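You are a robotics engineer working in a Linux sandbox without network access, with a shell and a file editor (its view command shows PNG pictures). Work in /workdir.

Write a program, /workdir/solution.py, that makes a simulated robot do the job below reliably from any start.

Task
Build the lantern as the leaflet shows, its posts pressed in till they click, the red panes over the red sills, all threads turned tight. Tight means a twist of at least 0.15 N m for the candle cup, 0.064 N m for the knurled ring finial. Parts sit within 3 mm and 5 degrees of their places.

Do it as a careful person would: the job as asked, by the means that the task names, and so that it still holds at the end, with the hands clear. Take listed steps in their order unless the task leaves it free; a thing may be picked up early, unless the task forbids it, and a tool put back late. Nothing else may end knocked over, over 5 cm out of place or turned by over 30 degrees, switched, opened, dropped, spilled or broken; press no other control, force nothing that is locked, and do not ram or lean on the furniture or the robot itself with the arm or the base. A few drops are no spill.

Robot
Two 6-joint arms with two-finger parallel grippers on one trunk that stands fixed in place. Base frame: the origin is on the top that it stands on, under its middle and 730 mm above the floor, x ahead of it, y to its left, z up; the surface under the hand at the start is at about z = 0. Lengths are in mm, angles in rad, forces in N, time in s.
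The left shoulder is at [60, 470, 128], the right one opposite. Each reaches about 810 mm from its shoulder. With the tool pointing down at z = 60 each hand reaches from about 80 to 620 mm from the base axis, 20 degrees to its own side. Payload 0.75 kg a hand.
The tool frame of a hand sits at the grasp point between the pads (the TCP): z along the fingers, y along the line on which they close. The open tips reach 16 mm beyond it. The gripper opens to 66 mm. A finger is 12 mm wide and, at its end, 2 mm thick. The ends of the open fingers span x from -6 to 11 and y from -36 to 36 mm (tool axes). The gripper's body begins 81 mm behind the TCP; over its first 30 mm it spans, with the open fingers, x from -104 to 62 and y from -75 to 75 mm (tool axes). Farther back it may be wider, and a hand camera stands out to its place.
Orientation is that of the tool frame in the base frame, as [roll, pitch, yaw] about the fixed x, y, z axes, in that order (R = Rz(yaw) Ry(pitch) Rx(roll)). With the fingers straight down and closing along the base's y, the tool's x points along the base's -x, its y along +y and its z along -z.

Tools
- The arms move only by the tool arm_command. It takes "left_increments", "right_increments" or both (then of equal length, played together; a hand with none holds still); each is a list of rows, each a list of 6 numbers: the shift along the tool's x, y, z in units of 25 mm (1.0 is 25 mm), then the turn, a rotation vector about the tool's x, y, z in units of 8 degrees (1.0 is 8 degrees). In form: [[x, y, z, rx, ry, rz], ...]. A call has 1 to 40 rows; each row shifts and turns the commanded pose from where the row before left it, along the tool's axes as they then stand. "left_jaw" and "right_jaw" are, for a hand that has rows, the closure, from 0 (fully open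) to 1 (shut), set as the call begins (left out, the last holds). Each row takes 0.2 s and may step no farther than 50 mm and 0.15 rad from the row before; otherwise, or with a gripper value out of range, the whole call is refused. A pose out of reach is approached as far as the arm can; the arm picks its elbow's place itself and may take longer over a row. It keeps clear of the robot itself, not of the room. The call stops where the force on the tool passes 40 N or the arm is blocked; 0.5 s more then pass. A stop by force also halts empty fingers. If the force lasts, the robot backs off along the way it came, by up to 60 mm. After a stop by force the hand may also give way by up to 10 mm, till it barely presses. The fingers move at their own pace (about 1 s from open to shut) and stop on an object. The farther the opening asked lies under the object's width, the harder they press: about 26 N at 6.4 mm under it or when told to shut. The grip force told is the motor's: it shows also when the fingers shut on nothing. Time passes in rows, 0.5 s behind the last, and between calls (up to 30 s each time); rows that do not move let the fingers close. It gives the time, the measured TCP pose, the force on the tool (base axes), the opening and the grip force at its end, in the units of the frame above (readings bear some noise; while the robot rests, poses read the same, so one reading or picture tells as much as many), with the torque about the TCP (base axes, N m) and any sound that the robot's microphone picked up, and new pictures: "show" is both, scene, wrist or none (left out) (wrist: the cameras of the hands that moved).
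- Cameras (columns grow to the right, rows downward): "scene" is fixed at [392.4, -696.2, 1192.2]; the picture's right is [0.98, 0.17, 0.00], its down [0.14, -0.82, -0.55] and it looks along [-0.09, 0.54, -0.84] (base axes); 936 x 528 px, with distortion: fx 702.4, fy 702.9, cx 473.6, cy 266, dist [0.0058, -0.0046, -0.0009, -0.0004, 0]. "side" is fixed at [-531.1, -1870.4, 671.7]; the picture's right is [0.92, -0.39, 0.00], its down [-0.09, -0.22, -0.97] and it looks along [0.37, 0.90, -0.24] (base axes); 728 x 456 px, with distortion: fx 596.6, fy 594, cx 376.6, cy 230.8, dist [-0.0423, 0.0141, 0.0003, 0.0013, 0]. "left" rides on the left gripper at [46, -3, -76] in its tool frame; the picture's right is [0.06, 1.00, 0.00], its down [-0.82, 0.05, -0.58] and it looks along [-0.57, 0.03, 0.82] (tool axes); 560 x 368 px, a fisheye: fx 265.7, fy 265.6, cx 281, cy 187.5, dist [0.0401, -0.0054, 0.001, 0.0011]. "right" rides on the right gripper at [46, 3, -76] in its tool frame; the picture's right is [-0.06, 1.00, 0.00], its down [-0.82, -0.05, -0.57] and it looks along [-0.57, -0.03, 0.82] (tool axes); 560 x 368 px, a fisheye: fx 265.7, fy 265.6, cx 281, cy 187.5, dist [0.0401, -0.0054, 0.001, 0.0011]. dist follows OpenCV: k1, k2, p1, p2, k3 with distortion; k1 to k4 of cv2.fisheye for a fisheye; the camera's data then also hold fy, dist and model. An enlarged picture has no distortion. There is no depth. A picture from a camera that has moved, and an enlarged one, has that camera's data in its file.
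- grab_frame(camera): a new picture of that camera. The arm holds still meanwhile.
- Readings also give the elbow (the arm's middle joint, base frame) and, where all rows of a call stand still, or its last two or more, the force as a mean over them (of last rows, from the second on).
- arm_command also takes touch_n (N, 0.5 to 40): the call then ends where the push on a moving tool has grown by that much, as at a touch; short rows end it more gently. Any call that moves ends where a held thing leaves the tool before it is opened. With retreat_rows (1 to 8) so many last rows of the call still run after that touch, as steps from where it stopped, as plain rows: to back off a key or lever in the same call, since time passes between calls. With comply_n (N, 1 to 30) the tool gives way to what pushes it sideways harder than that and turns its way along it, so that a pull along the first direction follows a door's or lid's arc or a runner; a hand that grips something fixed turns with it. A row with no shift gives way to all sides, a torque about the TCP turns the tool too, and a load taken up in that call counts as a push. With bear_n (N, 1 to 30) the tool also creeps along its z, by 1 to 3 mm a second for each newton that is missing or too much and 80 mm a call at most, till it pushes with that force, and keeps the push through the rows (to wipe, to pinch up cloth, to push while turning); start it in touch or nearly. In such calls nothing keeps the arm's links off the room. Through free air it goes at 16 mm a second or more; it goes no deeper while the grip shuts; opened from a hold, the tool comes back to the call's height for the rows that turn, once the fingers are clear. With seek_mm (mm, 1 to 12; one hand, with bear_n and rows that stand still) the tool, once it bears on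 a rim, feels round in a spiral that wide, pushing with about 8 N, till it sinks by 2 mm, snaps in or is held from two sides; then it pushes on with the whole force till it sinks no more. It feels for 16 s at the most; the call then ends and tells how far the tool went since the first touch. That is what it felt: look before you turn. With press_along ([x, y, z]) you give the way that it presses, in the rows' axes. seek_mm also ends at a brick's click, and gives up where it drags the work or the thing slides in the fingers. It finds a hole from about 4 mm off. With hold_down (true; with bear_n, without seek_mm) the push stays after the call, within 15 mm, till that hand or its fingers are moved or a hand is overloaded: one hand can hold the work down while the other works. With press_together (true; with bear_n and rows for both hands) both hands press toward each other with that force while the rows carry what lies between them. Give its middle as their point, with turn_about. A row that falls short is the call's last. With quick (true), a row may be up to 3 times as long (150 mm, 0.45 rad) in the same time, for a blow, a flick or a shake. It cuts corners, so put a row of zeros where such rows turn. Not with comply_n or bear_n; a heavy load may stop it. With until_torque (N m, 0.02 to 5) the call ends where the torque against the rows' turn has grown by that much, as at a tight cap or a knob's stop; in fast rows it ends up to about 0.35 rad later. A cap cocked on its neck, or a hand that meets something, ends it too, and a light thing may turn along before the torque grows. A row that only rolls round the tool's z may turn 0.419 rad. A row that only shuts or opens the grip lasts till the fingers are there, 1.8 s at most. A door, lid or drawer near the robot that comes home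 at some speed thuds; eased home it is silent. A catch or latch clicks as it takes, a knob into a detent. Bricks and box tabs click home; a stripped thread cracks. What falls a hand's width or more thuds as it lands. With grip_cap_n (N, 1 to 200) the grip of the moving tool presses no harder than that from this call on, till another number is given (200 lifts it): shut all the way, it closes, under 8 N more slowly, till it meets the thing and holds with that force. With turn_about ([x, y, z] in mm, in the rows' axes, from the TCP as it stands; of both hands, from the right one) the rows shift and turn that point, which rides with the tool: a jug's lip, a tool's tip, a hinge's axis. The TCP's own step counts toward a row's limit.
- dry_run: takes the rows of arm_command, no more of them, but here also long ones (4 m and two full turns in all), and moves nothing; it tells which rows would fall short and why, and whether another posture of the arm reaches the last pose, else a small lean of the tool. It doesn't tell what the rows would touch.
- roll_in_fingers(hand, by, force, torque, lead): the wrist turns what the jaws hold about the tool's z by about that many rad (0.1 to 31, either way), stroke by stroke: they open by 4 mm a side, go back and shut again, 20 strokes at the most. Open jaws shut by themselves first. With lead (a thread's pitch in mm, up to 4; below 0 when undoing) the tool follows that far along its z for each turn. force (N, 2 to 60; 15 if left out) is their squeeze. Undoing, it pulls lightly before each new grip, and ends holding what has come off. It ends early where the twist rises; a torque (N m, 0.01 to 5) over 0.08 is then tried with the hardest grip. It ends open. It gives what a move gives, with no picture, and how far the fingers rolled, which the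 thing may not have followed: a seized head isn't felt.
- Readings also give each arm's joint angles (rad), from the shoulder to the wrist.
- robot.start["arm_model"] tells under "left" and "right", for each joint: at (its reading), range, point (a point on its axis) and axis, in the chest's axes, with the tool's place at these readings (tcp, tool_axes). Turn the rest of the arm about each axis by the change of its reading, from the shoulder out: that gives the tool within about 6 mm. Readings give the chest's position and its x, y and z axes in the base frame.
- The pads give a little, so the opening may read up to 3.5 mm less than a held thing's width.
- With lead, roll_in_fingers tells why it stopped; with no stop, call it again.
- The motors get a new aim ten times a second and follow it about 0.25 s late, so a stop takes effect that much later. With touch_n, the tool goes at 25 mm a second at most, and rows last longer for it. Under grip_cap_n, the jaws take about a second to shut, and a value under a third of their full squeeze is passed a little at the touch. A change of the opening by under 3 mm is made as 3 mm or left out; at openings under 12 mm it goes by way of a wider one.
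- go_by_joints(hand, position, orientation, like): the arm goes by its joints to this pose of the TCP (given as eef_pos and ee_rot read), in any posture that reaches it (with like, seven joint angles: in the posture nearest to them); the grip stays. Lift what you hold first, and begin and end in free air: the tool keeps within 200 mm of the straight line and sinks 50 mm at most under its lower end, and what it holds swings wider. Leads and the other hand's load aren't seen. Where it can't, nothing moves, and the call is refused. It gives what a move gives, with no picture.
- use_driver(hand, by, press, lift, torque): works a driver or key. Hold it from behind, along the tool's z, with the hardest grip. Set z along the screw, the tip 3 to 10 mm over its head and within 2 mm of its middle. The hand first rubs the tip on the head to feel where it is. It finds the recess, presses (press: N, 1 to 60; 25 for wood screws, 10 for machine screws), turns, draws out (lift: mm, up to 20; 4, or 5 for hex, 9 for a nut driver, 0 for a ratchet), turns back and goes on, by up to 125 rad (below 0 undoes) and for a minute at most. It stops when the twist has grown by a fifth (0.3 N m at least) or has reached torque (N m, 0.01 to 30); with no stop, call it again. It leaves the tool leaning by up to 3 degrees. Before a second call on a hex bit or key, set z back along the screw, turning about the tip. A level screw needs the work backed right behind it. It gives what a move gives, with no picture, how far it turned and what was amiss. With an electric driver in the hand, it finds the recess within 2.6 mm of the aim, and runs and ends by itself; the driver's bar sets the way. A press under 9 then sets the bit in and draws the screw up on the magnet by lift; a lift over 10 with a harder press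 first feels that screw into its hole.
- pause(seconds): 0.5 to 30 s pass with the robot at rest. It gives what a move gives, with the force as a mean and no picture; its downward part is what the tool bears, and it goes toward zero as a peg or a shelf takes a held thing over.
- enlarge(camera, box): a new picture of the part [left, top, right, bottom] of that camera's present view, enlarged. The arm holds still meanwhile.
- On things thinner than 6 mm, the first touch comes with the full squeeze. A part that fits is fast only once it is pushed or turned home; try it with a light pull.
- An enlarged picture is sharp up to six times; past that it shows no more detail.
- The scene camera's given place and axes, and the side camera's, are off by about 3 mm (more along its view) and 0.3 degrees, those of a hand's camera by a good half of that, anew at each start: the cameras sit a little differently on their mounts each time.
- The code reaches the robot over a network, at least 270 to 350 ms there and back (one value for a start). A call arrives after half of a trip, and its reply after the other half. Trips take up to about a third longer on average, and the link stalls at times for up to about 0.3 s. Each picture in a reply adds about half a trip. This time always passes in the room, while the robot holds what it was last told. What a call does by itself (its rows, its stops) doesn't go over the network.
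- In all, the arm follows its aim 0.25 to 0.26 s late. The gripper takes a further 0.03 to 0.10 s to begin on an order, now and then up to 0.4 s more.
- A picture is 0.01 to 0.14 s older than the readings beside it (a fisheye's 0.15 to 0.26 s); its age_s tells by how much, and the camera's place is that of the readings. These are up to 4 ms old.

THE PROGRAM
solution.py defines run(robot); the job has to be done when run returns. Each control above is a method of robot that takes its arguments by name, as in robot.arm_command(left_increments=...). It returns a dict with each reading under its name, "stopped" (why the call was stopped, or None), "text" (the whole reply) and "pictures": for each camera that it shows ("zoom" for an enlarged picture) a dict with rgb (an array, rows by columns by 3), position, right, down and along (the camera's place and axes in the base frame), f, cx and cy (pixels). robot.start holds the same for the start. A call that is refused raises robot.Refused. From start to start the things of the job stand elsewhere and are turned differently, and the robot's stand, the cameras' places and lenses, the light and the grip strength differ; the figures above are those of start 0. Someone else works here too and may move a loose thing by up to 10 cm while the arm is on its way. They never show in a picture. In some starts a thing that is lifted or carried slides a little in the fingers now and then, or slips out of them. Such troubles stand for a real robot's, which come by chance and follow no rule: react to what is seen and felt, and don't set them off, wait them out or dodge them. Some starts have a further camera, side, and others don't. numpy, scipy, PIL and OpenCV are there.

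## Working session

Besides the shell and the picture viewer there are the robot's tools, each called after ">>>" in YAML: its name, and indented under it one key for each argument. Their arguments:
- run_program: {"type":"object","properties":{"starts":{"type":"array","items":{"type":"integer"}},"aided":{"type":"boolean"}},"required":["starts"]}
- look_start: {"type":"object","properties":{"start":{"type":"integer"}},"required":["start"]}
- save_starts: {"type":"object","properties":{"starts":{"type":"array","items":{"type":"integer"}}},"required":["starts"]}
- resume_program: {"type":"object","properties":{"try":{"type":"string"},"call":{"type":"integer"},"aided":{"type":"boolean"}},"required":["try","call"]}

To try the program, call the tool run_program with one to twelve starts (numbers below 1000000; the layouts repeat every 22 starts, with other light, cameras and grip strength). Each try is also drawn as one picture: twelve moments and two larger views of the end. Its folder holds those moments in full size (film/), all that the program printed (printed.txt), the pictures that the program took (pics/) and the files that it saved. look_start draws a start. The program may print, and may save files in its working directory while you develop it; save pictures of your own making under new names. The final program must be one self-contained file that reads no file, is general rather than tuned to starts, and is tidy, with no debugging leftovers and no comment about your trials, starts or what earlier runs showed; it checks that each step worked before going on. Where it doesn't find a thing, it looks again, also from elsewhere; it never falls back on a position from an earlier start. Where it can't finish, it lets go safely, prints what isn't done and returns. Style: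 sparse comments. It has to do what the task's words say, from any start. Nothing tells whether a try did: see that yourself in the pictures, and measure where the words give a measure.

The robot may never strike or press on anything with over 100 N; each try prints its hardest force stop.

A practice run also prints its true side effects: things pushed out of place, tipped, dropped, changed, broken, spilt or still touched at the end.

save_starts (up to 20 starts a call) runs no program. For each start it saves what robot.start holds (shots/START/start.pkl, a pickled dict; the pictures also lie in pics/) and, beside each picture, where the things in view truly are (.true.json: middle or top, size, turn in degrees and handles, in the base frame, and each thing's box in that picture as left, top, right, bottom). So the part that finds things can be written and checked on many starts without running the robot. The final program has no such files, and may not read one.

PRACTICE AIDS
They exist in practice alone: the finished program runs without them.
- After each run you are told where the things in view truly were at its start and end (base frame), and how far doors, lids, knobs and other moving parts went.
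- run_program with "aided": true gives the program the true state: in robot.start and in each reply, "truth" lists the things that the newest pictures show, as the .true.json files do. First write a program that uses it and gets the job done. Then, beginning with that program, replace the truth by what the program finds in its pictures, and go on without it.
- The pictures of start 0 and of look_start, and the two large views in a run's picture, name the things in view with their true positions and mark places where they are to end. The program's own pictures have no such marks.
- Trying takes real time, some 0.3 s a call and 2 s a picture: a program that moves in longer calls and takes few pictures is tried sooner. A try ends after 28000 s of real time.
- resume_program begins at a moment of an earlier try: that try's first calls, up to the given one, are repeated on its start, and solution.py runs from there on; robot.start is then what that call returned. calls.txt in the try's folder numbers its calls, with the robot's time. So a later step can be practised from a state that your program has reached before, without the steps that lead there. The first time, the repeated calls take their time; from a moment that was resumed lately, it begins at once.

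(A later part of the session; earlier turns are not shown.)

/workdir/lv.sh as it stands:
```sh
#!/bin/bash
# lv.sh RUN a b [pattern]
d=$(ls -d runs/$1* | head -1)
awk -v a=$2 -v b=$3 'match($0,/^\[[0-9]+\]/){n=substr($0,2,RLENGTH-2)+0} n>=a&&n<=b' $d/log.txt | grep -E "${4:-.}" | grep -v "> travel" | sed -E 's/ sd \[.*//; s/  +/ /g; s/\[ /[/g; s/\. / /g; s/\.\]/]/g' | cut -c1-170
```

```bash
cd /workdir; cp -r src old/src026; ./lv.sh 026_start76 505 530 | head -60; echo ...; ./lv.sh 026_start76 530 835 "agreed|confirm|trouble|take|grip|STEP|sight_in|hand_over|fit PANE" | head -120
```

```text
[506] look right zoom 0.85/0.83 corr [-0.6 0.8 0.1 0.1 0 -0.4]
[506] fit PANE score 0.74/0.46 n 226 x [-0 -0.1 -1.6 0.3 -0.3 0.3]
[506] fit PANE score 0.74/0.50 n 228 x [-0 -0 -1.6 0.4 -0.3 0.3]
[506] SEEN red pane [0.3 0.5 92.5 -1.2 -2.4 0.3] +- [0.6 0.5 0.5] from [-0.7 -0.5 -0.6] F [-1 1 -1]
[507] > vantage right 
[508] look right zoom 0.85/0.84 corr [-0.1 -0 -0 0 -0 0 ]
[508] fit PANE score 0.75/0.56 n 217 x [-0.1 -0.4 1.1 0.3 -0.4 0.3]
[508] fit PANE score 0.73/0.52 n 218 x [0 -0.3 1 0.3 -0.5 0.3]
[508] SEEN red pane [-0.3 0.3 79.7 0.3 -0.1 0.1] +- [0.7 0.5 0.7] from [-0.7 -0.4 -0.6] F [3 -3 0]
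[508] =enters red pane True
[508] > lower left 
[509] > let_go left 
[510] =grip left (19.0,) 19.0
[510] > withdraw left
[511] > track right
[512] fit BOARD score 0.81/0.72 n 340 x [-0.1 -0.1 -0.8 -0 0 -0.5]
[512] look right 0.81/0.72 corr [0 0.1 0.8 0 -0 0.5]
[512] =track [-0 0 0 0 0 0]
[512] > verify right 
[512] > sight_in red pane right 
[513] look right zoom 0.86/0.81 corr [0.1 -0 -0.7 -0 0.1 -0.5]
[513] fit PANE score 0.90/0.38 n 110 x [-0.4 -0.2 0.8 -0.1 -0.5 0 ]
[513] =sight_in red pane 0.5527374287213614 [0.3 -0 0.5 -0.1 -0.5 0 ]
[513] CHECKPOINT red pane cpu 153 real 2950 rss 212
[513] STEP 11 brass pane
[513] > mount 
[513] > take brass pane right 
[513] > approach brass pane right 
[516] look right 0.65/0.46 corr [-0.6 0.3 0.5 -0 -0.2 0.2]
[516] fit PANE score 0.64/0.17 n 69 x [-0.5 -0 0.1 -0.1 0.7 -2.8]
[518] look right 0.67/0.45 corr [-0.2 0.1 0.1 -0 -0.1 -0 ]
[518] fit PANE score 0.46/0.25 n 78 x [-0.4 0 -0.3 0.2 -0.1 0.2]
[518] ! trouble in approach the brass pane is not where it was
[518] ! trouble in take the brass pane is not where it was
[518] ! trouble in mount the brass pane is not where it was
[518] > free left
[519] =grip left (37.0,) 36.9
[519] > withdraw left
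[520] > free right
[521] =grip right (38.3,) 38.2
[521] > withdraw right
[522] > track left
[523] fit BOARD score 0.82/0.64 n 219 x [1 -0.2 -1.4 -0.1 0.1 0 ]
[523] look left 0.82/0.64 corr [-1 0.2 1.4 0.1 -0.1 -0 ]
[523] =track [-0 0 0 0 0 0]
[523] > mount 
[523] > recover_part brass pane 
[523] > search 
[523] > vantage right 
[525] look right 0.89/0.82 corr [-0 0.1 0.4 -0 -0.1 0.2]
[525] guesses brass pane 0.66/0.80[397, -209, 40] 0.61/0.79[394, -210, 61]
[526] guesses brass pane 0.67/0.79[394, -209, 50] 0.67/0.78[398, -208, 40]
[527] guesses brass pane 0.68/0.79[394, -209, 50] 0.65/0.78[397, -208, 41]
[527] > confirm right brass pane 
[527] > vantage right 
[529] look right 0.77/0.63 corr [0.4 1.2 0.3 -0.4 0.2 0.1]
[530] guesses brass pane 0.42/0.52[408, -195, 60] 0.39/0.50[400, -194, 67]
[530] =agreed brass pane 0.48 [394 -210 50]
[530] > confirm right brass pane 
[530] > vantage right 
...
[530] =agreed brass pane 0.48 [394 -210 50]
[530] > confirm right brass pane 
[532] =agreed brass pane 0.49 [396 -206 40]
[541] > confirm right brass pane 
[544] =agreed brass pane 0.55 [309 -98 28]
[547] > confirm right brass pane 
[550] =agreed brass pane 0.61 [261 -288 17]
[568] > confirm left brass pane 
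[571] =agreed brass pane 0.60 [269 371 22]
[576] > confirm right brass pane 
[579] =agreed brass pane 0.44 [452 -284 36]
[589] > confirm right brass pane 
[592] =agreed brass pane 0.44 [322 -212 62]
[609] > confirm left brass pane 
[612] =agreed brass pane 0.69 [166 357 4]
[612] > confirm left brass pane 
[615] =agreed brass pane 0.84 [269 371 21]
[615] > take brass pane right 
[617] fit PANE score 0.74/0.30 n 70 x [-1.6 0 0.3 -0.2 -2.3 0.4]
[619] fit PANE score 0.66/0.35 n 80 x [-0.5 -0.4 -0.3 0.3 -0.5 -1.2]
[621] =grip right (0,) 1.3
[623] =take brass pane right lean 60 w 1.3 hold [-0.7 0 -0 0 0.1 0 ]
[627] fit PANE score 0.72/0.48 n 164 x [-0.4 3.1 -0.7 1.3 -0 -0.9]
[627] fit PANE score 0.76/0.60 n 164 x [2.9 1.1 -2.7 0.5 -1.1 -2.4]
[634] fit PANE score 0.70/0.28 n 172 x [-1.8 -0.4 0.5 1.1 1.1 1.2]
[634] fit PANE score 0.95/0.31 n 169 x [3.7 -30.9 -17 -4.7 0.1 0 ]
[642] fit PANE score 0.67/0.28 n 169 x [0.2 -0.9 -0.4 0.3 0 0.2]
[642] fit PANE score 0.94/0.30 n 168 x [5.5 -27.4 -15.2 -3.8 -0.9 -1 ]
[648] fit PANE score 0.84/0.44 n 183 x [1.4 -1.7 -1.4 -0.1 -0.2 0 ]
[650] fit PANE score 0.73/0.45 n 210 x [-0.4 0 -0 0.3 0.3 0.7]
[650] fit PANE score 0.70/0.29 n 207 x [-2.1 2.3 -0.1 0.7 1 -0.2]
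[652] fit PANE score 0.79/0.58 n 208 x [-0.6 0.3 0.1 0.6 0.3 0.4]
[654] =grip right (19.3,) 19.2
[656] > sight_in brass pane left 
[657] fit PANE score 0.88/0.32 n 90 x [0.9 -0.1 -0.2 0.2 -0.1 0.2]
[657] =sight_in brass pane 0.5043581430742407 [0.6 0.5 0.4 0.2 -0.1 0.2]
[657] STEP 12 red pane
[657] > take red pane right 
[659] fit PANE score 0.79/0.30 n 74 x [-2.8 0.6 -0.1 -0.1 -2.1 1 ]
[661] fit PANE score 0.88/0.32 n 84 x [0.9 0.2 0.1 0.1 -0.9 -1 ]
[663] =grip right (0,) 1.0
[665] =take red pane right lean 40 w 1.0 hold [-0.7 0 -1.4 0 -0.1 0 ]
[669] fit PANE score 1.00/0.84 n 154 x [0.9 5.6 0.2 4.3 -0.3 0.3]
[672] fit PANE score 0.84/0.53 n 183 x [-0.7 -0.2 0.2 0.4 0.3 0.3]
[680] fit PANE score 0.85/0.39 n 182 x [0.2 -0.6 -0.2 0.4 0.2 0.3]
[683] fit PANE score 0.96/0.80 n 228 x [1.3 -0.4 -1.1 0 -0.1 -0 ]
[685] fit PANE score 0.97/0.83 n 204 x [1.4 -0.1 -1 0 0.1 -0.2]
[687] =grip right (19.0,) 19.0
[689] > sight_in red pane left 
[690] fit PANE score 0.97/0.42 n 109 x [-0.5 0.3 0.8 -0.7 -0.3 0.3]
[690] =sight_in red pane 0.5992855641007272 [-0 -0.6 0.5 -0.7 -0.3 0.3]
[690] STEP 13 brass pane
[690] > hand_over brass pane 
[690] > take brass pane left 
[693] fit PANE score 1.00/0.69 n 80 x [0.6 -0.2 -0 -0.1 0.7 -0.3]
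[696] fit PANE score 0.60/0.27 n 133 x [-0.1 0.1 -0.5 -0.1 0.3 0 ]
[699] =grip left (0,) 0.0
[699] ! trouble in take the fingers missed the brass pane
[699] ! trouble in hand_over the fingers missed the brass pane
[699] ! trouble in mount the fingers missed the brass pane
[700] =grip left (18.0,) 16.9
[702] =grip right (37.0,) 36.9
[712] > confirm left brass pane 
[715] =agreed brass pane 0.65 [249 349 22]
[740] > confirm right brass pane 
[743] =agreed brass pane 0.70 [262 -291 10]
[748] > confirm left brass pane 
[751] =agreed brass pane 0.58 [166 355 11]
[754] > confirm left brass pane 
[757] =agreed brass pane 0.59 [166 356 2]
[759] > confirm left brass pane 
[762] =agreed brass pane 0.50 [287 258 20]
[787] ! trouble in mount the brass pane is nowhere to be seen
[817] > confirm right brass pane 
[820] =agreed brass pane 0.56 [260 -289 15]
[826] > confirm left brass pane 
[829] =agreed brass pane 0.76 [250 279 19]
[829] > hand_over brass pane 
[829] ! trouble in hand_over no way to grip the brass pane
[829] ! trouble in mount no way to grip the brass pane
[830] > hand_over brass pane 
[830] ! trouble in hand_over no way to grip the brass pane
[830] ! trouble in mount no way to grip the brass pane
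[831] > hand_over brass pane 
[831] ! trouble in hand_over no way to grip the brass pane
[831] ! trouble in mount no way to grip the brass pane
[832] > hand_over brass pane 
[832] ! trouble in hand_over no way to grip the brass pane
[832] ! trouble in mount no way to grip the brass pane
[833] > hand_over brass pane 
[833] ! trouble in hand_over no way to grip the brass pane
[833] ! trouble in mount no way to grip the brass pane
[833] FAILED brass pane no way to grip the brass pane
[835] STEP 14 crown ring
[835] > take crown ring left 
```

```bash
cd /workdir && export OMP_NUM_THREADS=1 OPENBLAS_NUM_THREADS=1; python runv.py 026_start76 "list(range(512,523))" "cols=2,w=760"; ./lv.sh 026_start76 40 75 | grep -v "guesses" | head -60
```

```text
[40] look left 0.80/0.67 corr [-0.9 0.5 -0.5 0.1 -0 0 ]
[41] > confirm left candle 
[41] > vantage left 
[41] ! trouble in vantage no place to look from
[41] ! trouble in confirm no place to look from
[41] > vantage right 
[43] look right 0.92/0.77 corr [0 0.7 1.2 0.4 0.1 0.1]
[43] > vantage right 
[45] look right 0.84/0.66 corr [2.4 -0.1 0.1 0 -0.1 0.1]
[47] > confirm right candle 
[47] > vantage right 
[49] look right 0.72/0.65 corr [-0.8 2.2 -0.6 0 -0.1 -0.2]
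[50] =agreed candle 0.65 [265 -315 34]
[50] < search cpu 70.4
[50] > sort_panes
[50] > vantage right 
[52] look right 0.78/0.69 corr [0.9 -0.2 1.3 0.1 0.1 0 ]
[52] > vantage right 
[54] look right 0.80/0.76 corr [0.9 0.3 0.2 -0 0.1 -0.1]
[54] =redness [1.3 1.12 1.21 0.41 0.42 0.18]
[54] > track right
[55] look right 0.78/0.70 corr [0.2 0.6 -0.2 -0.2 0 -0 ]
[55] fit BASE score 0.81/0.73 n 270 x [-0.3 -0 -0.6 -0.1 0.1 0.1]
[55] =track [0 0 0 0 0 0]
[55] > ready_finial
[55] > search 
[55] > ready_cup
[55] > search 
[55] FOUND dome (array([462., 525., 58]), 9)
[55] FOUND crown ring (array([440., 273., 15]), 0)
[55] FOUND candle (array([265., -315., 34]), 0)
[55] FOUND candle cup (array([229., 451., 26]), 0)
[55] FOUND finial (array([172., 39., 14]), 103)
[55] CHECKPOINT survey cpu 80 real 448 rss 190
[55] STEP 0 candle cup
[55] > mount 
[55] > take candle cup left 
[55] > approach candle cup left 
[57] look left 0.80/0.64 corr [0.1 -0.7 0 0.2 0.2 0.1]
[57] fit CUP score 0.31/0.23 n 125 x [9.4 1.5 1.7 1.1 2.4 -0.4]
[57] ! trouble in approach the candle cup is not where it was
[57] ! trouble in take the candle cup is not where it was
[57] ! trouble in mount the candle cup is not where it was
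[57] > free left
[58] =grip left (66.0,) 66.0
[58] > withdraw left
[59] > free right
[59] > track left
[60] look left 0.79/0.73 corr [0.4 -0.2 0.8 0.1 0.2 -0.1]
[60] fit BASE score 0.00/0.00 n 0 x [0 0 0 0 0 0]
[60] > vantage left 
[62] look left 0.72/0.65 corr [-0.6 0.8 0.9 -0 -0 0 ]
[62] fit BASE score 0.80/0.77 n 414 x [0.1 0.8 1.3 0.1 0 -0.1]
[62] =track [0 0 0 0 0 0]
[62] > mount 
[62] > recover_part candle cup 
[62] > search 
[62] > vantage left 
[64] look left 0.76/0.69 corr [0.1 0.3 0.1 0 0.1 0.1]
[65] > confirm left candle cup 
```

View /workdir/v/a.png

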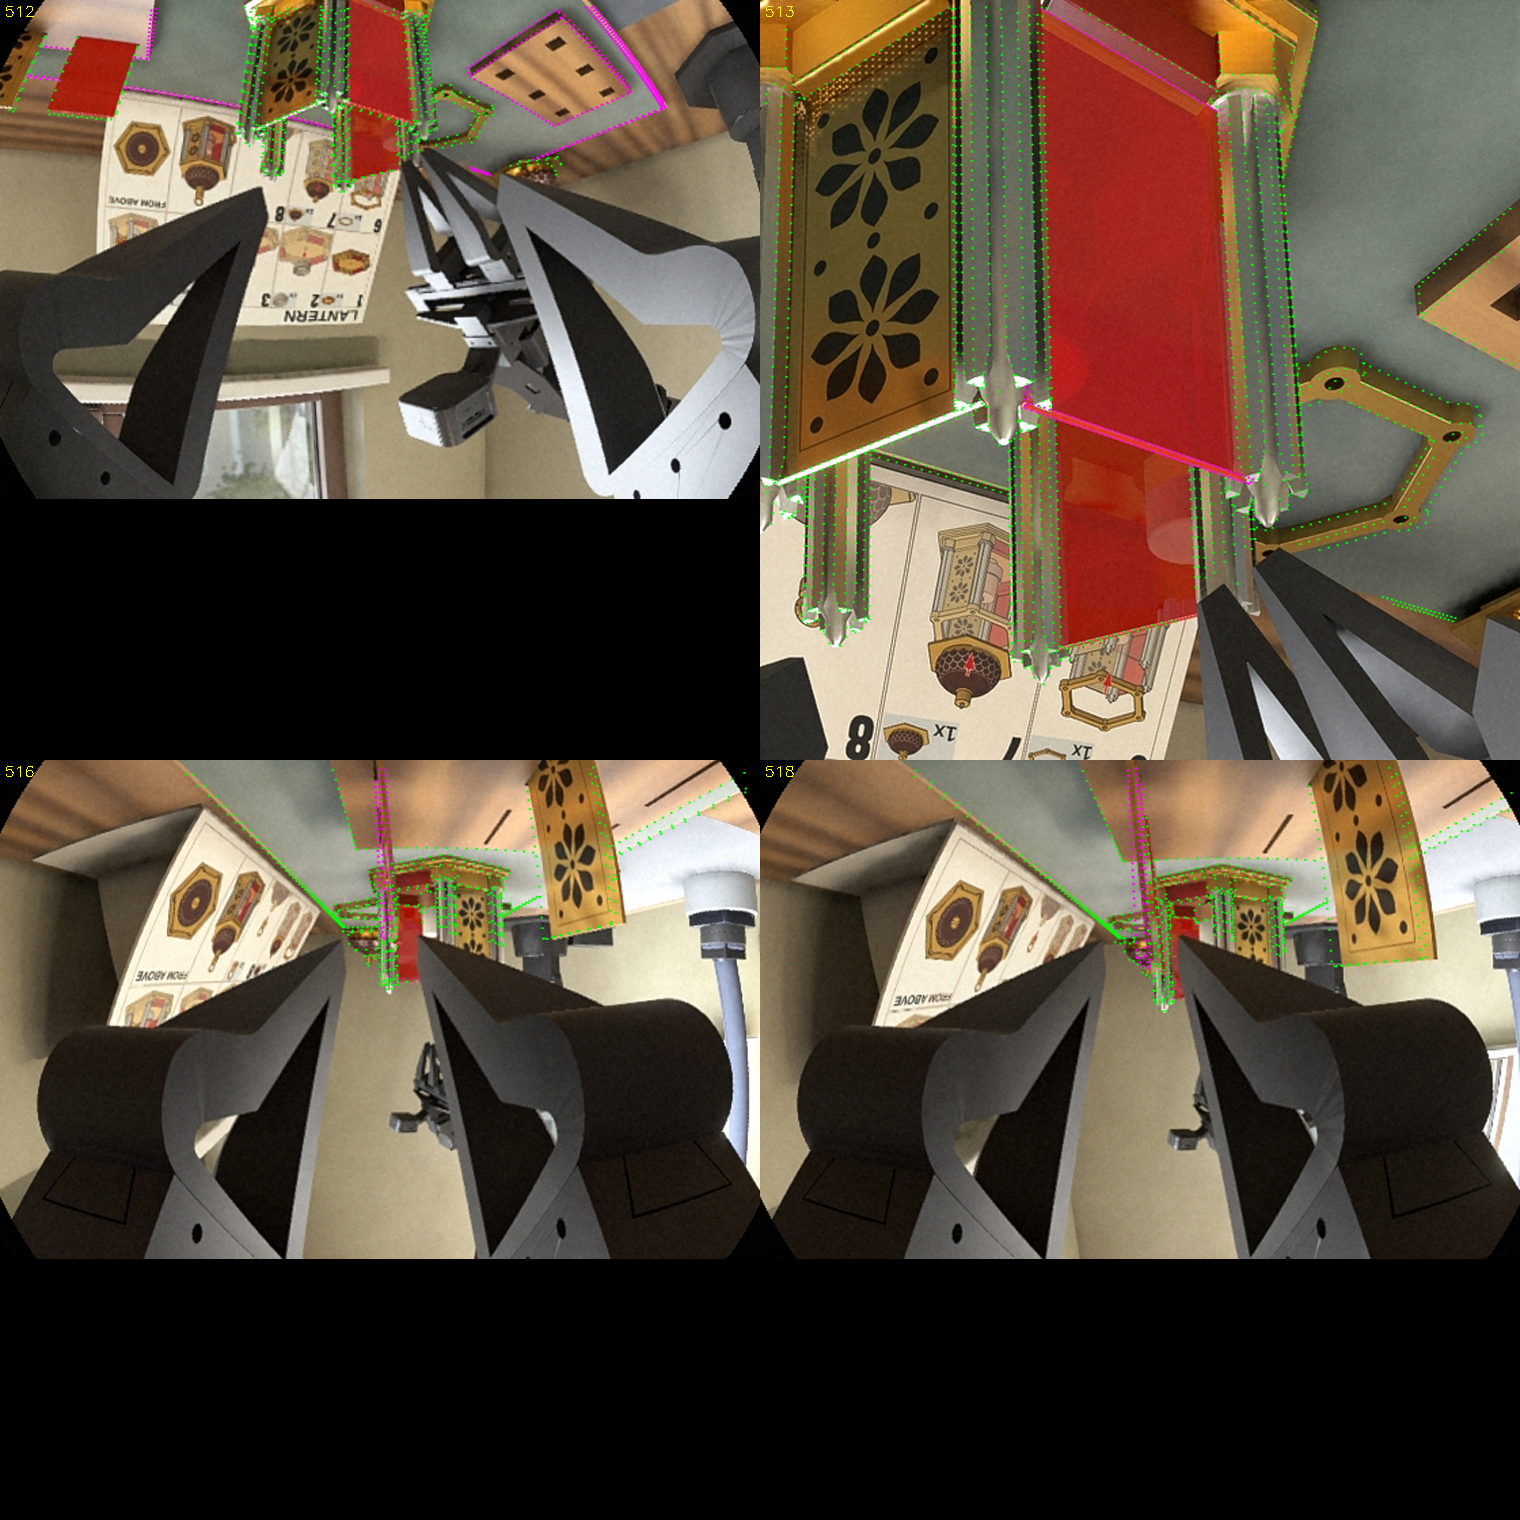

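```bash
cd /workdir && ./lv.sh 026_start75 735 800 | grep -v "> vantage\|BOARD" | head -90; echo; echo ==== 78; ./lv.sh 026_start78 660 690 "FINIAL|agreed|trouble|FOUND|take"; grep FOUND runs/026_start78/log.txt | grep fini; echo ==== 88; ./lv.sh 026_start88 655 690 "RING|agreed|trouble|FOUND|take" | head; grep FOUND runs/026_start88/log.txt | grep ring; echo === 76;  ./lv.sh 026_start76 62 80 "CUP|agreed|trouble|take" | head -5; echo === 80;  ./lv.sh 026_start80 485 600 "PANE|agreed|trouble|take|hand_over|STEP|sight_in" | head -50
```

```text
[735] look left 0.79/0.73 corr [-0.1 0.2 0 -0.1 -0 0 ]
[735] fit KNURL score 0.76/0.57 n 58 x [-0.5 -0.3 -0.5 -0 0.1 0 ]
[735] =measure 3.74
[735] settle calls 0 left [0.1 -0.2 0.5 -0 0.1 0.2]
[736] =grip left (0, 17) 24.3
[737] =swing 0.13 w 23.7 [-6 4 1]
[738] =grip left (42.2,) 42.6
[738] =stroke False 2.6 lean 30 0
[739] =swing -0.11 w 42.6 [-3 8 -4]
[740] look left 0.81/0.74 corr [0.5 0.5 -0.3 0.1 0.1 0.1]
[740] fit KNURL score 0.77/0.58 n 59 x [-0.5 -0.3 -0.5 -0.1 0.1 -0 ]
[740] =measure 3.21
[740] settle calls 0 left [-0.4 0.5 0.2 0.2 0.2 -0.2]
[741] =grip left (0, 17) 23.7
[742] =swing 0.12 w 23.7 [-6 4 0]
[743] =grip left (42.2,) 42.6
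[743] =stroke False 2.6 lean 30 0
[744] =swing -0.11 w 42.6 [-3 8 -4]
[745] look left 0.81/0.75 corr [-0.4 -0.3 0 -0.1 -0.1 -0 ]
[745] fit KNURL score 0.75/0.60 n 60 x [-0.5 -0.3 -0.3 -0.1 0.1 -0 ]
[745] =measure 2.91
[746] settle calls 1 left [-0.2 -0.1 0.5 -0 -0.1 -0 ]
[747] =grip left (0, 17) 23.1
[748] =swing 0.12 w 23.4 [-6 6 0]
[749] =grip left (42.2,) 42.3
[749] =stroke False 2.6 lean 30 0
[750] =swing -0.14 w 42.3 [-3 7 -4]
[751] look left 0.80/0.72 corr [0.2 0 0.2 0 0.1 0.1]
[751] fit KNURL score 0.79/0.59 n 61 x [-0.4 -0.3 -0.5 0.1 -0 0 ]
[751] =measure 2.40
[751] settle calls 0 left [0.4 0.1 -0.2 -0 -0.1 -0 ]
[752] =grip left (0, 17) 22.8
[753] =swing 0.13 w 22.8 [-8 6 -0]
[754] =grip left (42.2,) 41.7
[754] =stroke False 2.6 lean 30 0
[755] =swing -0.09 w 41.7 [-2 6 -3]
[756] look left 0.80/0.75 corr [-0.1 0.5 0.1 -0 0 -0 ]
[756] fit KNURL score 0.83/0.67 n 59 x [-0.3 -0.2 -0.3 0 0.1 0 ]
[756] =measure 2.07
[756] settle calls 0 left [-0.2 -0.4 0.6 -0.1 -0 -0 ]
[757] =grip left (0, 17) 23.7
[758] =swing 0.09 w 23.7 [-6 5 -1]
[759] =grip left (42.2,) 42.6
[759] =stroke False 2.6 lean 30 0
[760] =swing -0.11 w 42.6 [-4 7 -4]
[761] look left 0.80/0.72 corr [-0.1 0.1 0.2 -0 0.1 -0.1]
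[761] fit KNURL score 0.78/0.63 n 61 x [-0.4 -0.2 -0.2 -0 0 -0 ]
[761] =measure 1.86
[761] settle calls 0 left [0.9 0.6 0.3 -0.4 0.1 -0.1]
[762] =grip left (0, 17) 25.2
[763] =swing 0.07 w 25.2 [-6 3 1]
[764] =grip left (42.2,) 42.3
[764] =stroke False 2.3 lean 30 0
[765] =swing -0.05 w 42.3 [-2 3 -2]
[766] look left 0.80/0.75 corr [0.5 0.8 -1.3 0.1 -0.2 -0.2]
[766] fit KNURL score 0.75/0.57 n 61 x [-0.5 -0.3 -1.1 0.2 -0.1 -0 ]
[766] =measure 0.74
[766] > withdraw left
[769] look left 0.79/0.73 corr [-0.8 1 -0.5 0 -0 -0.4]
[769] fit KNURL score 0.69/0.54 n 49 x [-0.1 0.3 -0 -0.1 -0 -0 ]
[769] =measure 0.73
[773] settle calls 3 left [-0.5 0.3 6.6 -0.1 -0.9 0.1]
[774] =grip left (0, 17) 4.5
[774] ! trouble in tighten the fingers missed the finial
[774] ! trouble in screw_down the fingers missed the finial
[774] < screw_down cpu 8.8
[774] ! trouble in mount the fingers missed the finial
[774] < mount cpu 15.4
[774] > free left
[775] =grip left (22.5,) 22.5
[775] > withdraw left
[776] > free right
[777] =grip right (59.4,) 59.4
[777] > withdraw right
[778] > track left
[779] look left 0.84/0.73 corr [0.7 -0.5 1.7 0.1 -0.2 0.5]
[779] =track [-1.9 1.2 0 0 0 -1.7]
[779] > mount 
[779] > sight_in finial 
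[781] look left zoom 0.72/0.59 corr [-1.2 -0 -0.9 0.2 -0.1 -0.3]
[781] fit KNURL score 0.85/0.78 n 123 x [-0.6 0.6 1.7 0.3 0.1 0 ]
[781] =sight_in finial 0.8043053708093554 [-0.1 0.2 1.1 0.3 0.1 -0 ]
[781] > screw_down 
[783] look left 0.78/0.68 corr [-0.8 1.4 -0.8 -0 -0.1 -0.3]
[783] fit KNURL score 0.77/0.59 n 51 x [0.2 -0.2 -1 -0 -0.1 0 ]
[783] =measure 0.08
[784] > tighten
[785] =swing -0.03 w 41.7 [-3 7 -5]
[786] look left 0.77/0.67 corr [0.1 0.1 -0.3 0 -0 -0.2]
[786] fit KNURL score 0.81/0.63 n 61 x [-0.1 -0 0 0 -0.1 0 ]

==== 78
[662] > take finial left 
[664] fit FINIAL score 0.56/0.43 n 90 x [-1 -3 -0 4.1 -1.1 2.1]
[667] fit FINIAL score 0.54/0.36 n 108 x [-0.5 -0.1 0.2 1.3 -0.2 -0.7]
[667] ! trouble in approach the finial is not where it was
[667] ! trouble in take the finial is not where it was
[667] ! trouble in mount the finial is not where it was
[676] =agreed finial 0.62 [132 181 13]
[676] > take finial left 
[678] fit FINIAL score 0.59/0.52 n 90 x [0 0.7 -0.6 -0.4 -0.7 -1.3]
[680] fit FINIAL score 0.63/0.53 n 110 x [-0 0.3 -0.5 2.5 -0.3 0.5]
[684] fit FINIAL score 0.71/0.43 n 95 x [0.1 0.3 -0.1 0.1 -0 -2.9]
[684] fit FINIAL score 0.72/0.41 n 94 x [0.2 0.4 -0.1 0.2 -0.1 -2.2]
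[684] =take finial left lean 80 w 23.5 hold [0.2 0.1 -0.5 0.5 0.3 0.1]
[686] fit FINIAL score 0.87/0.73 n 96 x [-0.1 0.2 -0.1 -0.2 -0.2 4.7]
[688] fit FINIAL score 0.86/0.77 n 196 x [0.2 -2.9 0.8 -0.3 0.3 0.5]
[47] FOUND finial (array([133., 186.,  15.]), 95)
==== 88
[656] > take crown ring left 
[659] fit RING score 0.23/0.18 n 192 x [-4.8 -4.5 -1.8 0.3 0.2 2.1]
[659] ! trouble in approach the crown ring is not where it was
[659] ! trouble in take the crown ring is not where it was
[659] ! trouble in mount the crown ring is not where it was
[671] =agreed crown ring 0.88 [415 350 16]
[671] > take crown ring left 
[673] fit RING score 0.95/0.89 n 241 x [-0 -0.1 -1 0.1 0.3 -0 ]
[675] fit RING score 0.95/0.90 n 268 x [-0 -0.1 -0.2 0.2 0 0 ]
[679] fit RING score 0.95/0.89 n 225 x [-0.1 0.1 0.2 -0.2 0 0.1]
[69] FOUND crown ring (array([429., 289.,  15.]), 0)
=== 76
[68] =agreed candle cup 0.89 [283 431 25]
[68] > take candle cup left 
[70] fit CUP score 0.85/0.75 n 129 x [-0.6 0.1 0.1 -0.4 0.3 -0.5]
[72] fit CUP score 0.87/0.79 n 153 x [-0 0 0.1 0 0.1 -0.1]
[76] fit CUP score 0.87/0.78 n 159 x [0.3 -0.2 0.1 -0.2 -0 -0 ]
=== 80
[485] fit PANE score 0.82/0.19 n 74 x [-0.3 0.1 0.1 -0.2 -2.3 1.1]
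[488] fit PANE score 0.81/0.20 n 83 x [0.7 -0.2 -0 -0 0.3 1.3]
[491] ! trouble in take the left arm was stopped in row 7 (left hand): the held thing left the tool; the commanded pose is now the measured one
[491] ! trouble in mount the left arm was stopped in row 7 (left hand): the held thing left the tool; the commanded pose is now the measured one
[497] > sight_in red pane 
[499] fit PANE score 0.75/0.45 n 256 x [-1.1 0.7 -0.1 -0 0.2 -1.7]
[499] =sight_in red pane 0.5457612793211245 [-0.3 -0 1 -0 0.2 -1.7]
[499] > take red pane left 
[501] fit PANE score 0.77/0.31 n 68 x [-1.2 0.6 -1.1 -0 -0 -1 ]
[503] fit PANE score 0.78/0.26 n 82 x [0.1 -0.3 0.4 0 0 -0.2]
[510] =take red pane left lean 50 w 1.1 hold [-3.4 0 -0.3 -0 -0.1 -0 ]
[514] fit PANE score 0.90/0.81 n 170 x [0.8 0.6 -0.9 0 0.8 -0.4]
[519] fit PANE score 0.75/0.50 n 194 x [1.7 -0.8 -0.5 0.1 0.1 0.5]
[521] fit PANE score 0.74/0.38 n 205 x [0.7 0 -0.7 0.3 -0.1 0.6]
[521] fit PANE score 0.74/0.37 n 208 x [0.3 0.3 -0.4 0.4 -0.1 0.8]
[524] fit PANE score 0.87/0.68 n 212 x [1.8 1.4 -1 0.2 -0.9 -0.2]
[528] > sight_in red pane right 
[529] fit PANE score 0.79/0.10 n 106 x [-0.6 -0.3 0.1 0.3 -0.4 -0.3]
[529] =sight_in red pane 0.32751806878767925 [-0.1 0.4 -0.3 0.3 -0.4 -0.3]
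[529] STEP 9 brass pane
[529] > take brass pane right 
[532] fit PANE score 0.86/0.28 n 64 x [-1.4 0.8 -0.2 -0.2 -1.4 -0.5]
[535] fit PANE score 0.81/0.29 n 75 x [0.1 0.2 -0.1 -0.1 -0 0.1]
[539] =take brass pane right lean 40 w 1.3 hold [-0.6 0 -1 0 0 0 ]
[543] fit PANE score 0.69/0.36 n 165 x [-1.3 -1.3 1.6 -0.7 0.3 -0.4]
[543] fit PANE score 0.69/0.39 n 164 x [4.3 2.5 -1.8 0.7 -1.2 1.8]
[551] fit PANE score 0.69/0.32 n 190 x [1.2 1.6 -1.2 -0.4 0.1 0.5]
[551] fit PANE score 0.78/0.11 n 185 x [4 13.2 -12.6 1.9 -0.4 1.3]
[554] fit PANE score 0.73/0.44 n 192 x [-0 0.9 -0.7 -0.9 0.1 -0 ]
[554] fit PANE score 0.80/0.10 n 189 x [1.9 9.9 -8.7 0.9 0.1 0.6]
[557] fit PANE score 0.96/0.65 n 207 x [2.5 0.6 -0.8 0.5 -1.1 0.4]
[559] fit PANE score 0.92/0.70 n 215 x [0.4 0.2 -0.8 0.2 0.4 0.3]
[563] > sight_in brass pane left 
[564] fit PANE score 0.69/0.50 n 91 x [-0.2 -0.5 -0.4 -0.3 0.2 0.2]
[564] =sight_in brass pane 0.5668303336114029 [-0.3 -0.3 -0 -0.3 0.2 0.2]
[564] STEP 10 red pane
[564] > take red pane right 
[566] fit PANE score 0.65/0.12 n 75 x [-2.8 0 0.2 -0.1 -0.4 1 ]
[568] fit PANE score 0.73/0.19 n 90 x [1.5 0.1 0 -0 -1.6 -0.2]
[572] =take red pane right lean 20 w 1.1 hold [-0.8 -0 -1.8 0 -0.1 -0 ]
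[576] fit PANE score 0.78/0.60 n 183 x [1.4 0.2 -0.4 0 0.5 0.6]
[581] fit PANE score 0.77/0.49 n 199 x [1.5 0.4 -1.2 -0.3 0.4 -0.5]
[583] fit PANE score 0.73/0.47 n 198 x [0.4 0.2 -0.1 -0.4 0.3 -0.4]
[583] fit PANE score 0.73/0.44 n 199 x [-0.5 -0.4 0.5 -0.6 0.6 -0.6]
[585] fit PANE score 0.71/0.49 n 231 x [1.9 0.6 -0.9 -0.2 -0.5 -0.3]
[585] fit PANE score 0.71/0.49 n 231 x [2 0.6 -1 -0.3 -0.5 -0.3]
[587] fit PANE score 0.71/0.43 n 214 x [0.9 0.9 -1.2 0.1 -0.3 -0 ]
[587] fit PANE score 0.71/0.44 n 214 x [0.9 0.9 -1.2 0.1 -0.3 -0 ]
[591] > sight_in red pane left 
[592] fit PANE score 0.94/0.31 n 93 x [0 0.5 0.1 -0.3 0.1 -0.2]
```

```bash
cd /workdir && export OMP_NUM_THREADS=1 OPENBLAS_NUM_THREADS=1; cat cl.py; python cl.py 026_start75 767 777 2>&1 | cut -c1-260; ./lv.sh 026_start75 786 860 "measure|stroke|settle|lag|track|sight_in"; python runv.py 026_start75 "[766,769,779,781]" "cols=2,w=700"
```

```text
from dev import *
L={e['n']:e for e in load(sys.argv[1])}
for n in range(int(sys.argv[2]),int(sys.argv[3])+1):
    e=L[n]; r=e['r']
    if e['name']!='arm_command': print(n,e['name']); continue
    h='left' if 'left_increments' in e['kw'] else 'right'; rows=np.array(e['kw'][h+'_increments'])
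    print(n,h,len(rows),'sum',(rows.sum(0)*[25,25,25,8,8,8]).round(1),'t',r['clock'],'q',np.array(r[h+'_joint angles']).round(3).tolist(),'p',r[h+'_eef_pos'],'F',r[h+'_contact_force'],[l[:200] for l in r['text'].split('\n') if not l.startswith(('right','chest','left','clock'))])
767 left 8 sum [ -0.3  -0.4 -44.7  -0.1  -0.    0.4] t 1823.0 q [1.175, 0.564, 0.0, 0.641, -0.572, 1.864, 1.367] p [346.4, 54.0, 286.9] F [-2.8, 8.1, -4.7] []
768 left 23 sum [-56.3  55.9  26.5  11.4  13.6  62. ] t 1830.0 q [0.934, 0.463, 0.0, 0.771, -0.052, 1.716, 0.234] p [371.0, 68.0, 273.2] F [-0.1, -0.4, 2.6] []
769 grab_frame
770 left 7 sum [ 4.1 -0.5 11.5 -0.2 -1.8 -0.1] t 1833.1 q [0.939, 0.443, 0.0, 0.916, -0.063, 1.599, 0.248] p [372.4, 64.0, 240.7] F [5.7, -6.9, 3.5] []
771 left 6 sum [ -1.9   2.3 -12.4   0.   -1.3   0.1] t 1835.2 q [0.941, 0.426, 0.0, 0.911, -0.075, 1.602, 0.248] p [372.6, 67.0, 250.8] F [4.3, -4.7, 1.6] []
772 left 6 sum [ 2.1 -3.4 18.6  0.1  1.7  0.1] t 1837.2 q [0.941, 0.426, 0.0, 0.935, -0.068, 1.581, 0.25] p [371.8, 64.9, 244.1] F [2.2, -5.2, 2.4] []
773 left 6 sum [ -3.9   1.5 -12.7  -0.2  -1.1  -0.2] t 1839.2 q [0.942, 0.426, 0.0, 0.899, -0.073, 1.609, 0.25] p [371.7, 65.9, 255.0] F [0.6, 0.7, -0.1] []
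774 left 3 sum [0. 0. 0. 0. 0. 0.] t 1842.1 q [0.942, 0.422, 0.0, 0.89, -0.073, 1.611, 0.25] p [371.7, 65.7, 259.9] F [-0.1, 0.3, 2.2] []
775 left 3 sum [0. 0. 0. 0. 0. 0.] t 1843.9 q [0.942, 0.422, 0.0, 0.89, -0.075, 1.609, 0.25] p [372.1, 65.5, 259.7] F [1.8, -3.3, 3.6] []
776 left 8 sum [ -2.8  -2.5 -38.2  -0.1   0.6   0.5] t 1846.3 q [0.951, 0.469, 0.0, 0.665, -0.075, 1.791, 0.239] p [364.4, 68.9, 301.1] F [-5.0, 5.7, -5.0] []
777 right 3 sum [0. 0. 0. 0. 0. 0.] t 1848.0 q [0.367, -0.283, 0.0, 1.752, 0.028, 1.428, -0.073] p [356.9, -349.7, 269.1] F [2.9, 1.5, 1.9] []
[786] =measure 0.08
[789] =measure 1.12
[791] settle calls 1 left [-0.3 0.9 1.4 0.6 -0.3 0.3]
[794] =stroke False 0.4 lean 10 1
[796] =measure 0.57
[796] =lag 0.00
[798] settle calls 2 left [-0.9 0.2 -0.7 -0.2 -0.1 0.2]
[801] =stroke False 0.4 lean 10 1
[803] =measure 0.58
[803] =lag 0.43
[803] settle calls 0 left [0.2 -0.9 0.2 0.1 0.1 -0.3]
[806] =stroke False 0.4 lean 10 1
[808] =measure 0.09
[808] =lag 0.44
[809] settle calls 1 left [0.7 -0.2 -0.7 -0.5 -0.2 0.2]
[812] =stroke False 0.4 lean 10 1
[814] =measure -0.02
[814] =lag 0.42
[814] settle calls 0 left [0.1 0.2 0.7 0.3 -0.2 0.2]
[817] =stroke False 0.4 lean 10 1
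[819] =measure -0.17
[819] =lag 0.55
[819] settle calls 0 left [-0.8 -0.4 -0.4 -0.2 0.2 -0.1]
[822] =stroke False 0.4 lean 10 1
[824] =measure -0.07
[824] =lag 0.43
[826] settle calls 2 left [0.2 0.3 -0.2 0.4 0.5 0.2]
[829] =stroke False 0.4 lean 10 1
[831] =measure -0.02
[831] =lag 0.47
[831] settle calls 0 left [-0.4 0.4 -0.7 -0 0.2 -0.2]
[834] =stroke False 0.4 lean 10 1
[836] =measure -0.12
[836] =lag 0.44
[836] settle calls 0 left [-0.3 -0.2 -0.9 0.2 -0 -0.1]
[839] =stroke False 0.4 lean 10 1
[841] =measure 0.00
[841] =lag 0.32
[841] settle calls 0 left [0.4 0.4 0.1 0.2 0.2 0.4]
[844] =stroke False 0.4 lean 10 1
[846] =measure 0.08
[846] =lag 0.03
[846] settle calls 0 left [0.2 0.2 -0.2 -0 0 -0.1]
[849] =stroke False 0.4 lean 10 1
[851] =measure 0.33
[851] =lag 0.02
[851] =stroke True 0.0 lean 10 1
[852] > track left
[853] =track [-1.9 1.2 0 0 0 -1.7]
[853] > sight_in finial left 
[854] =sight_in finial 0.5834024525351995 [-0.2 0.1 1 -0 0.6 -0 ]
```

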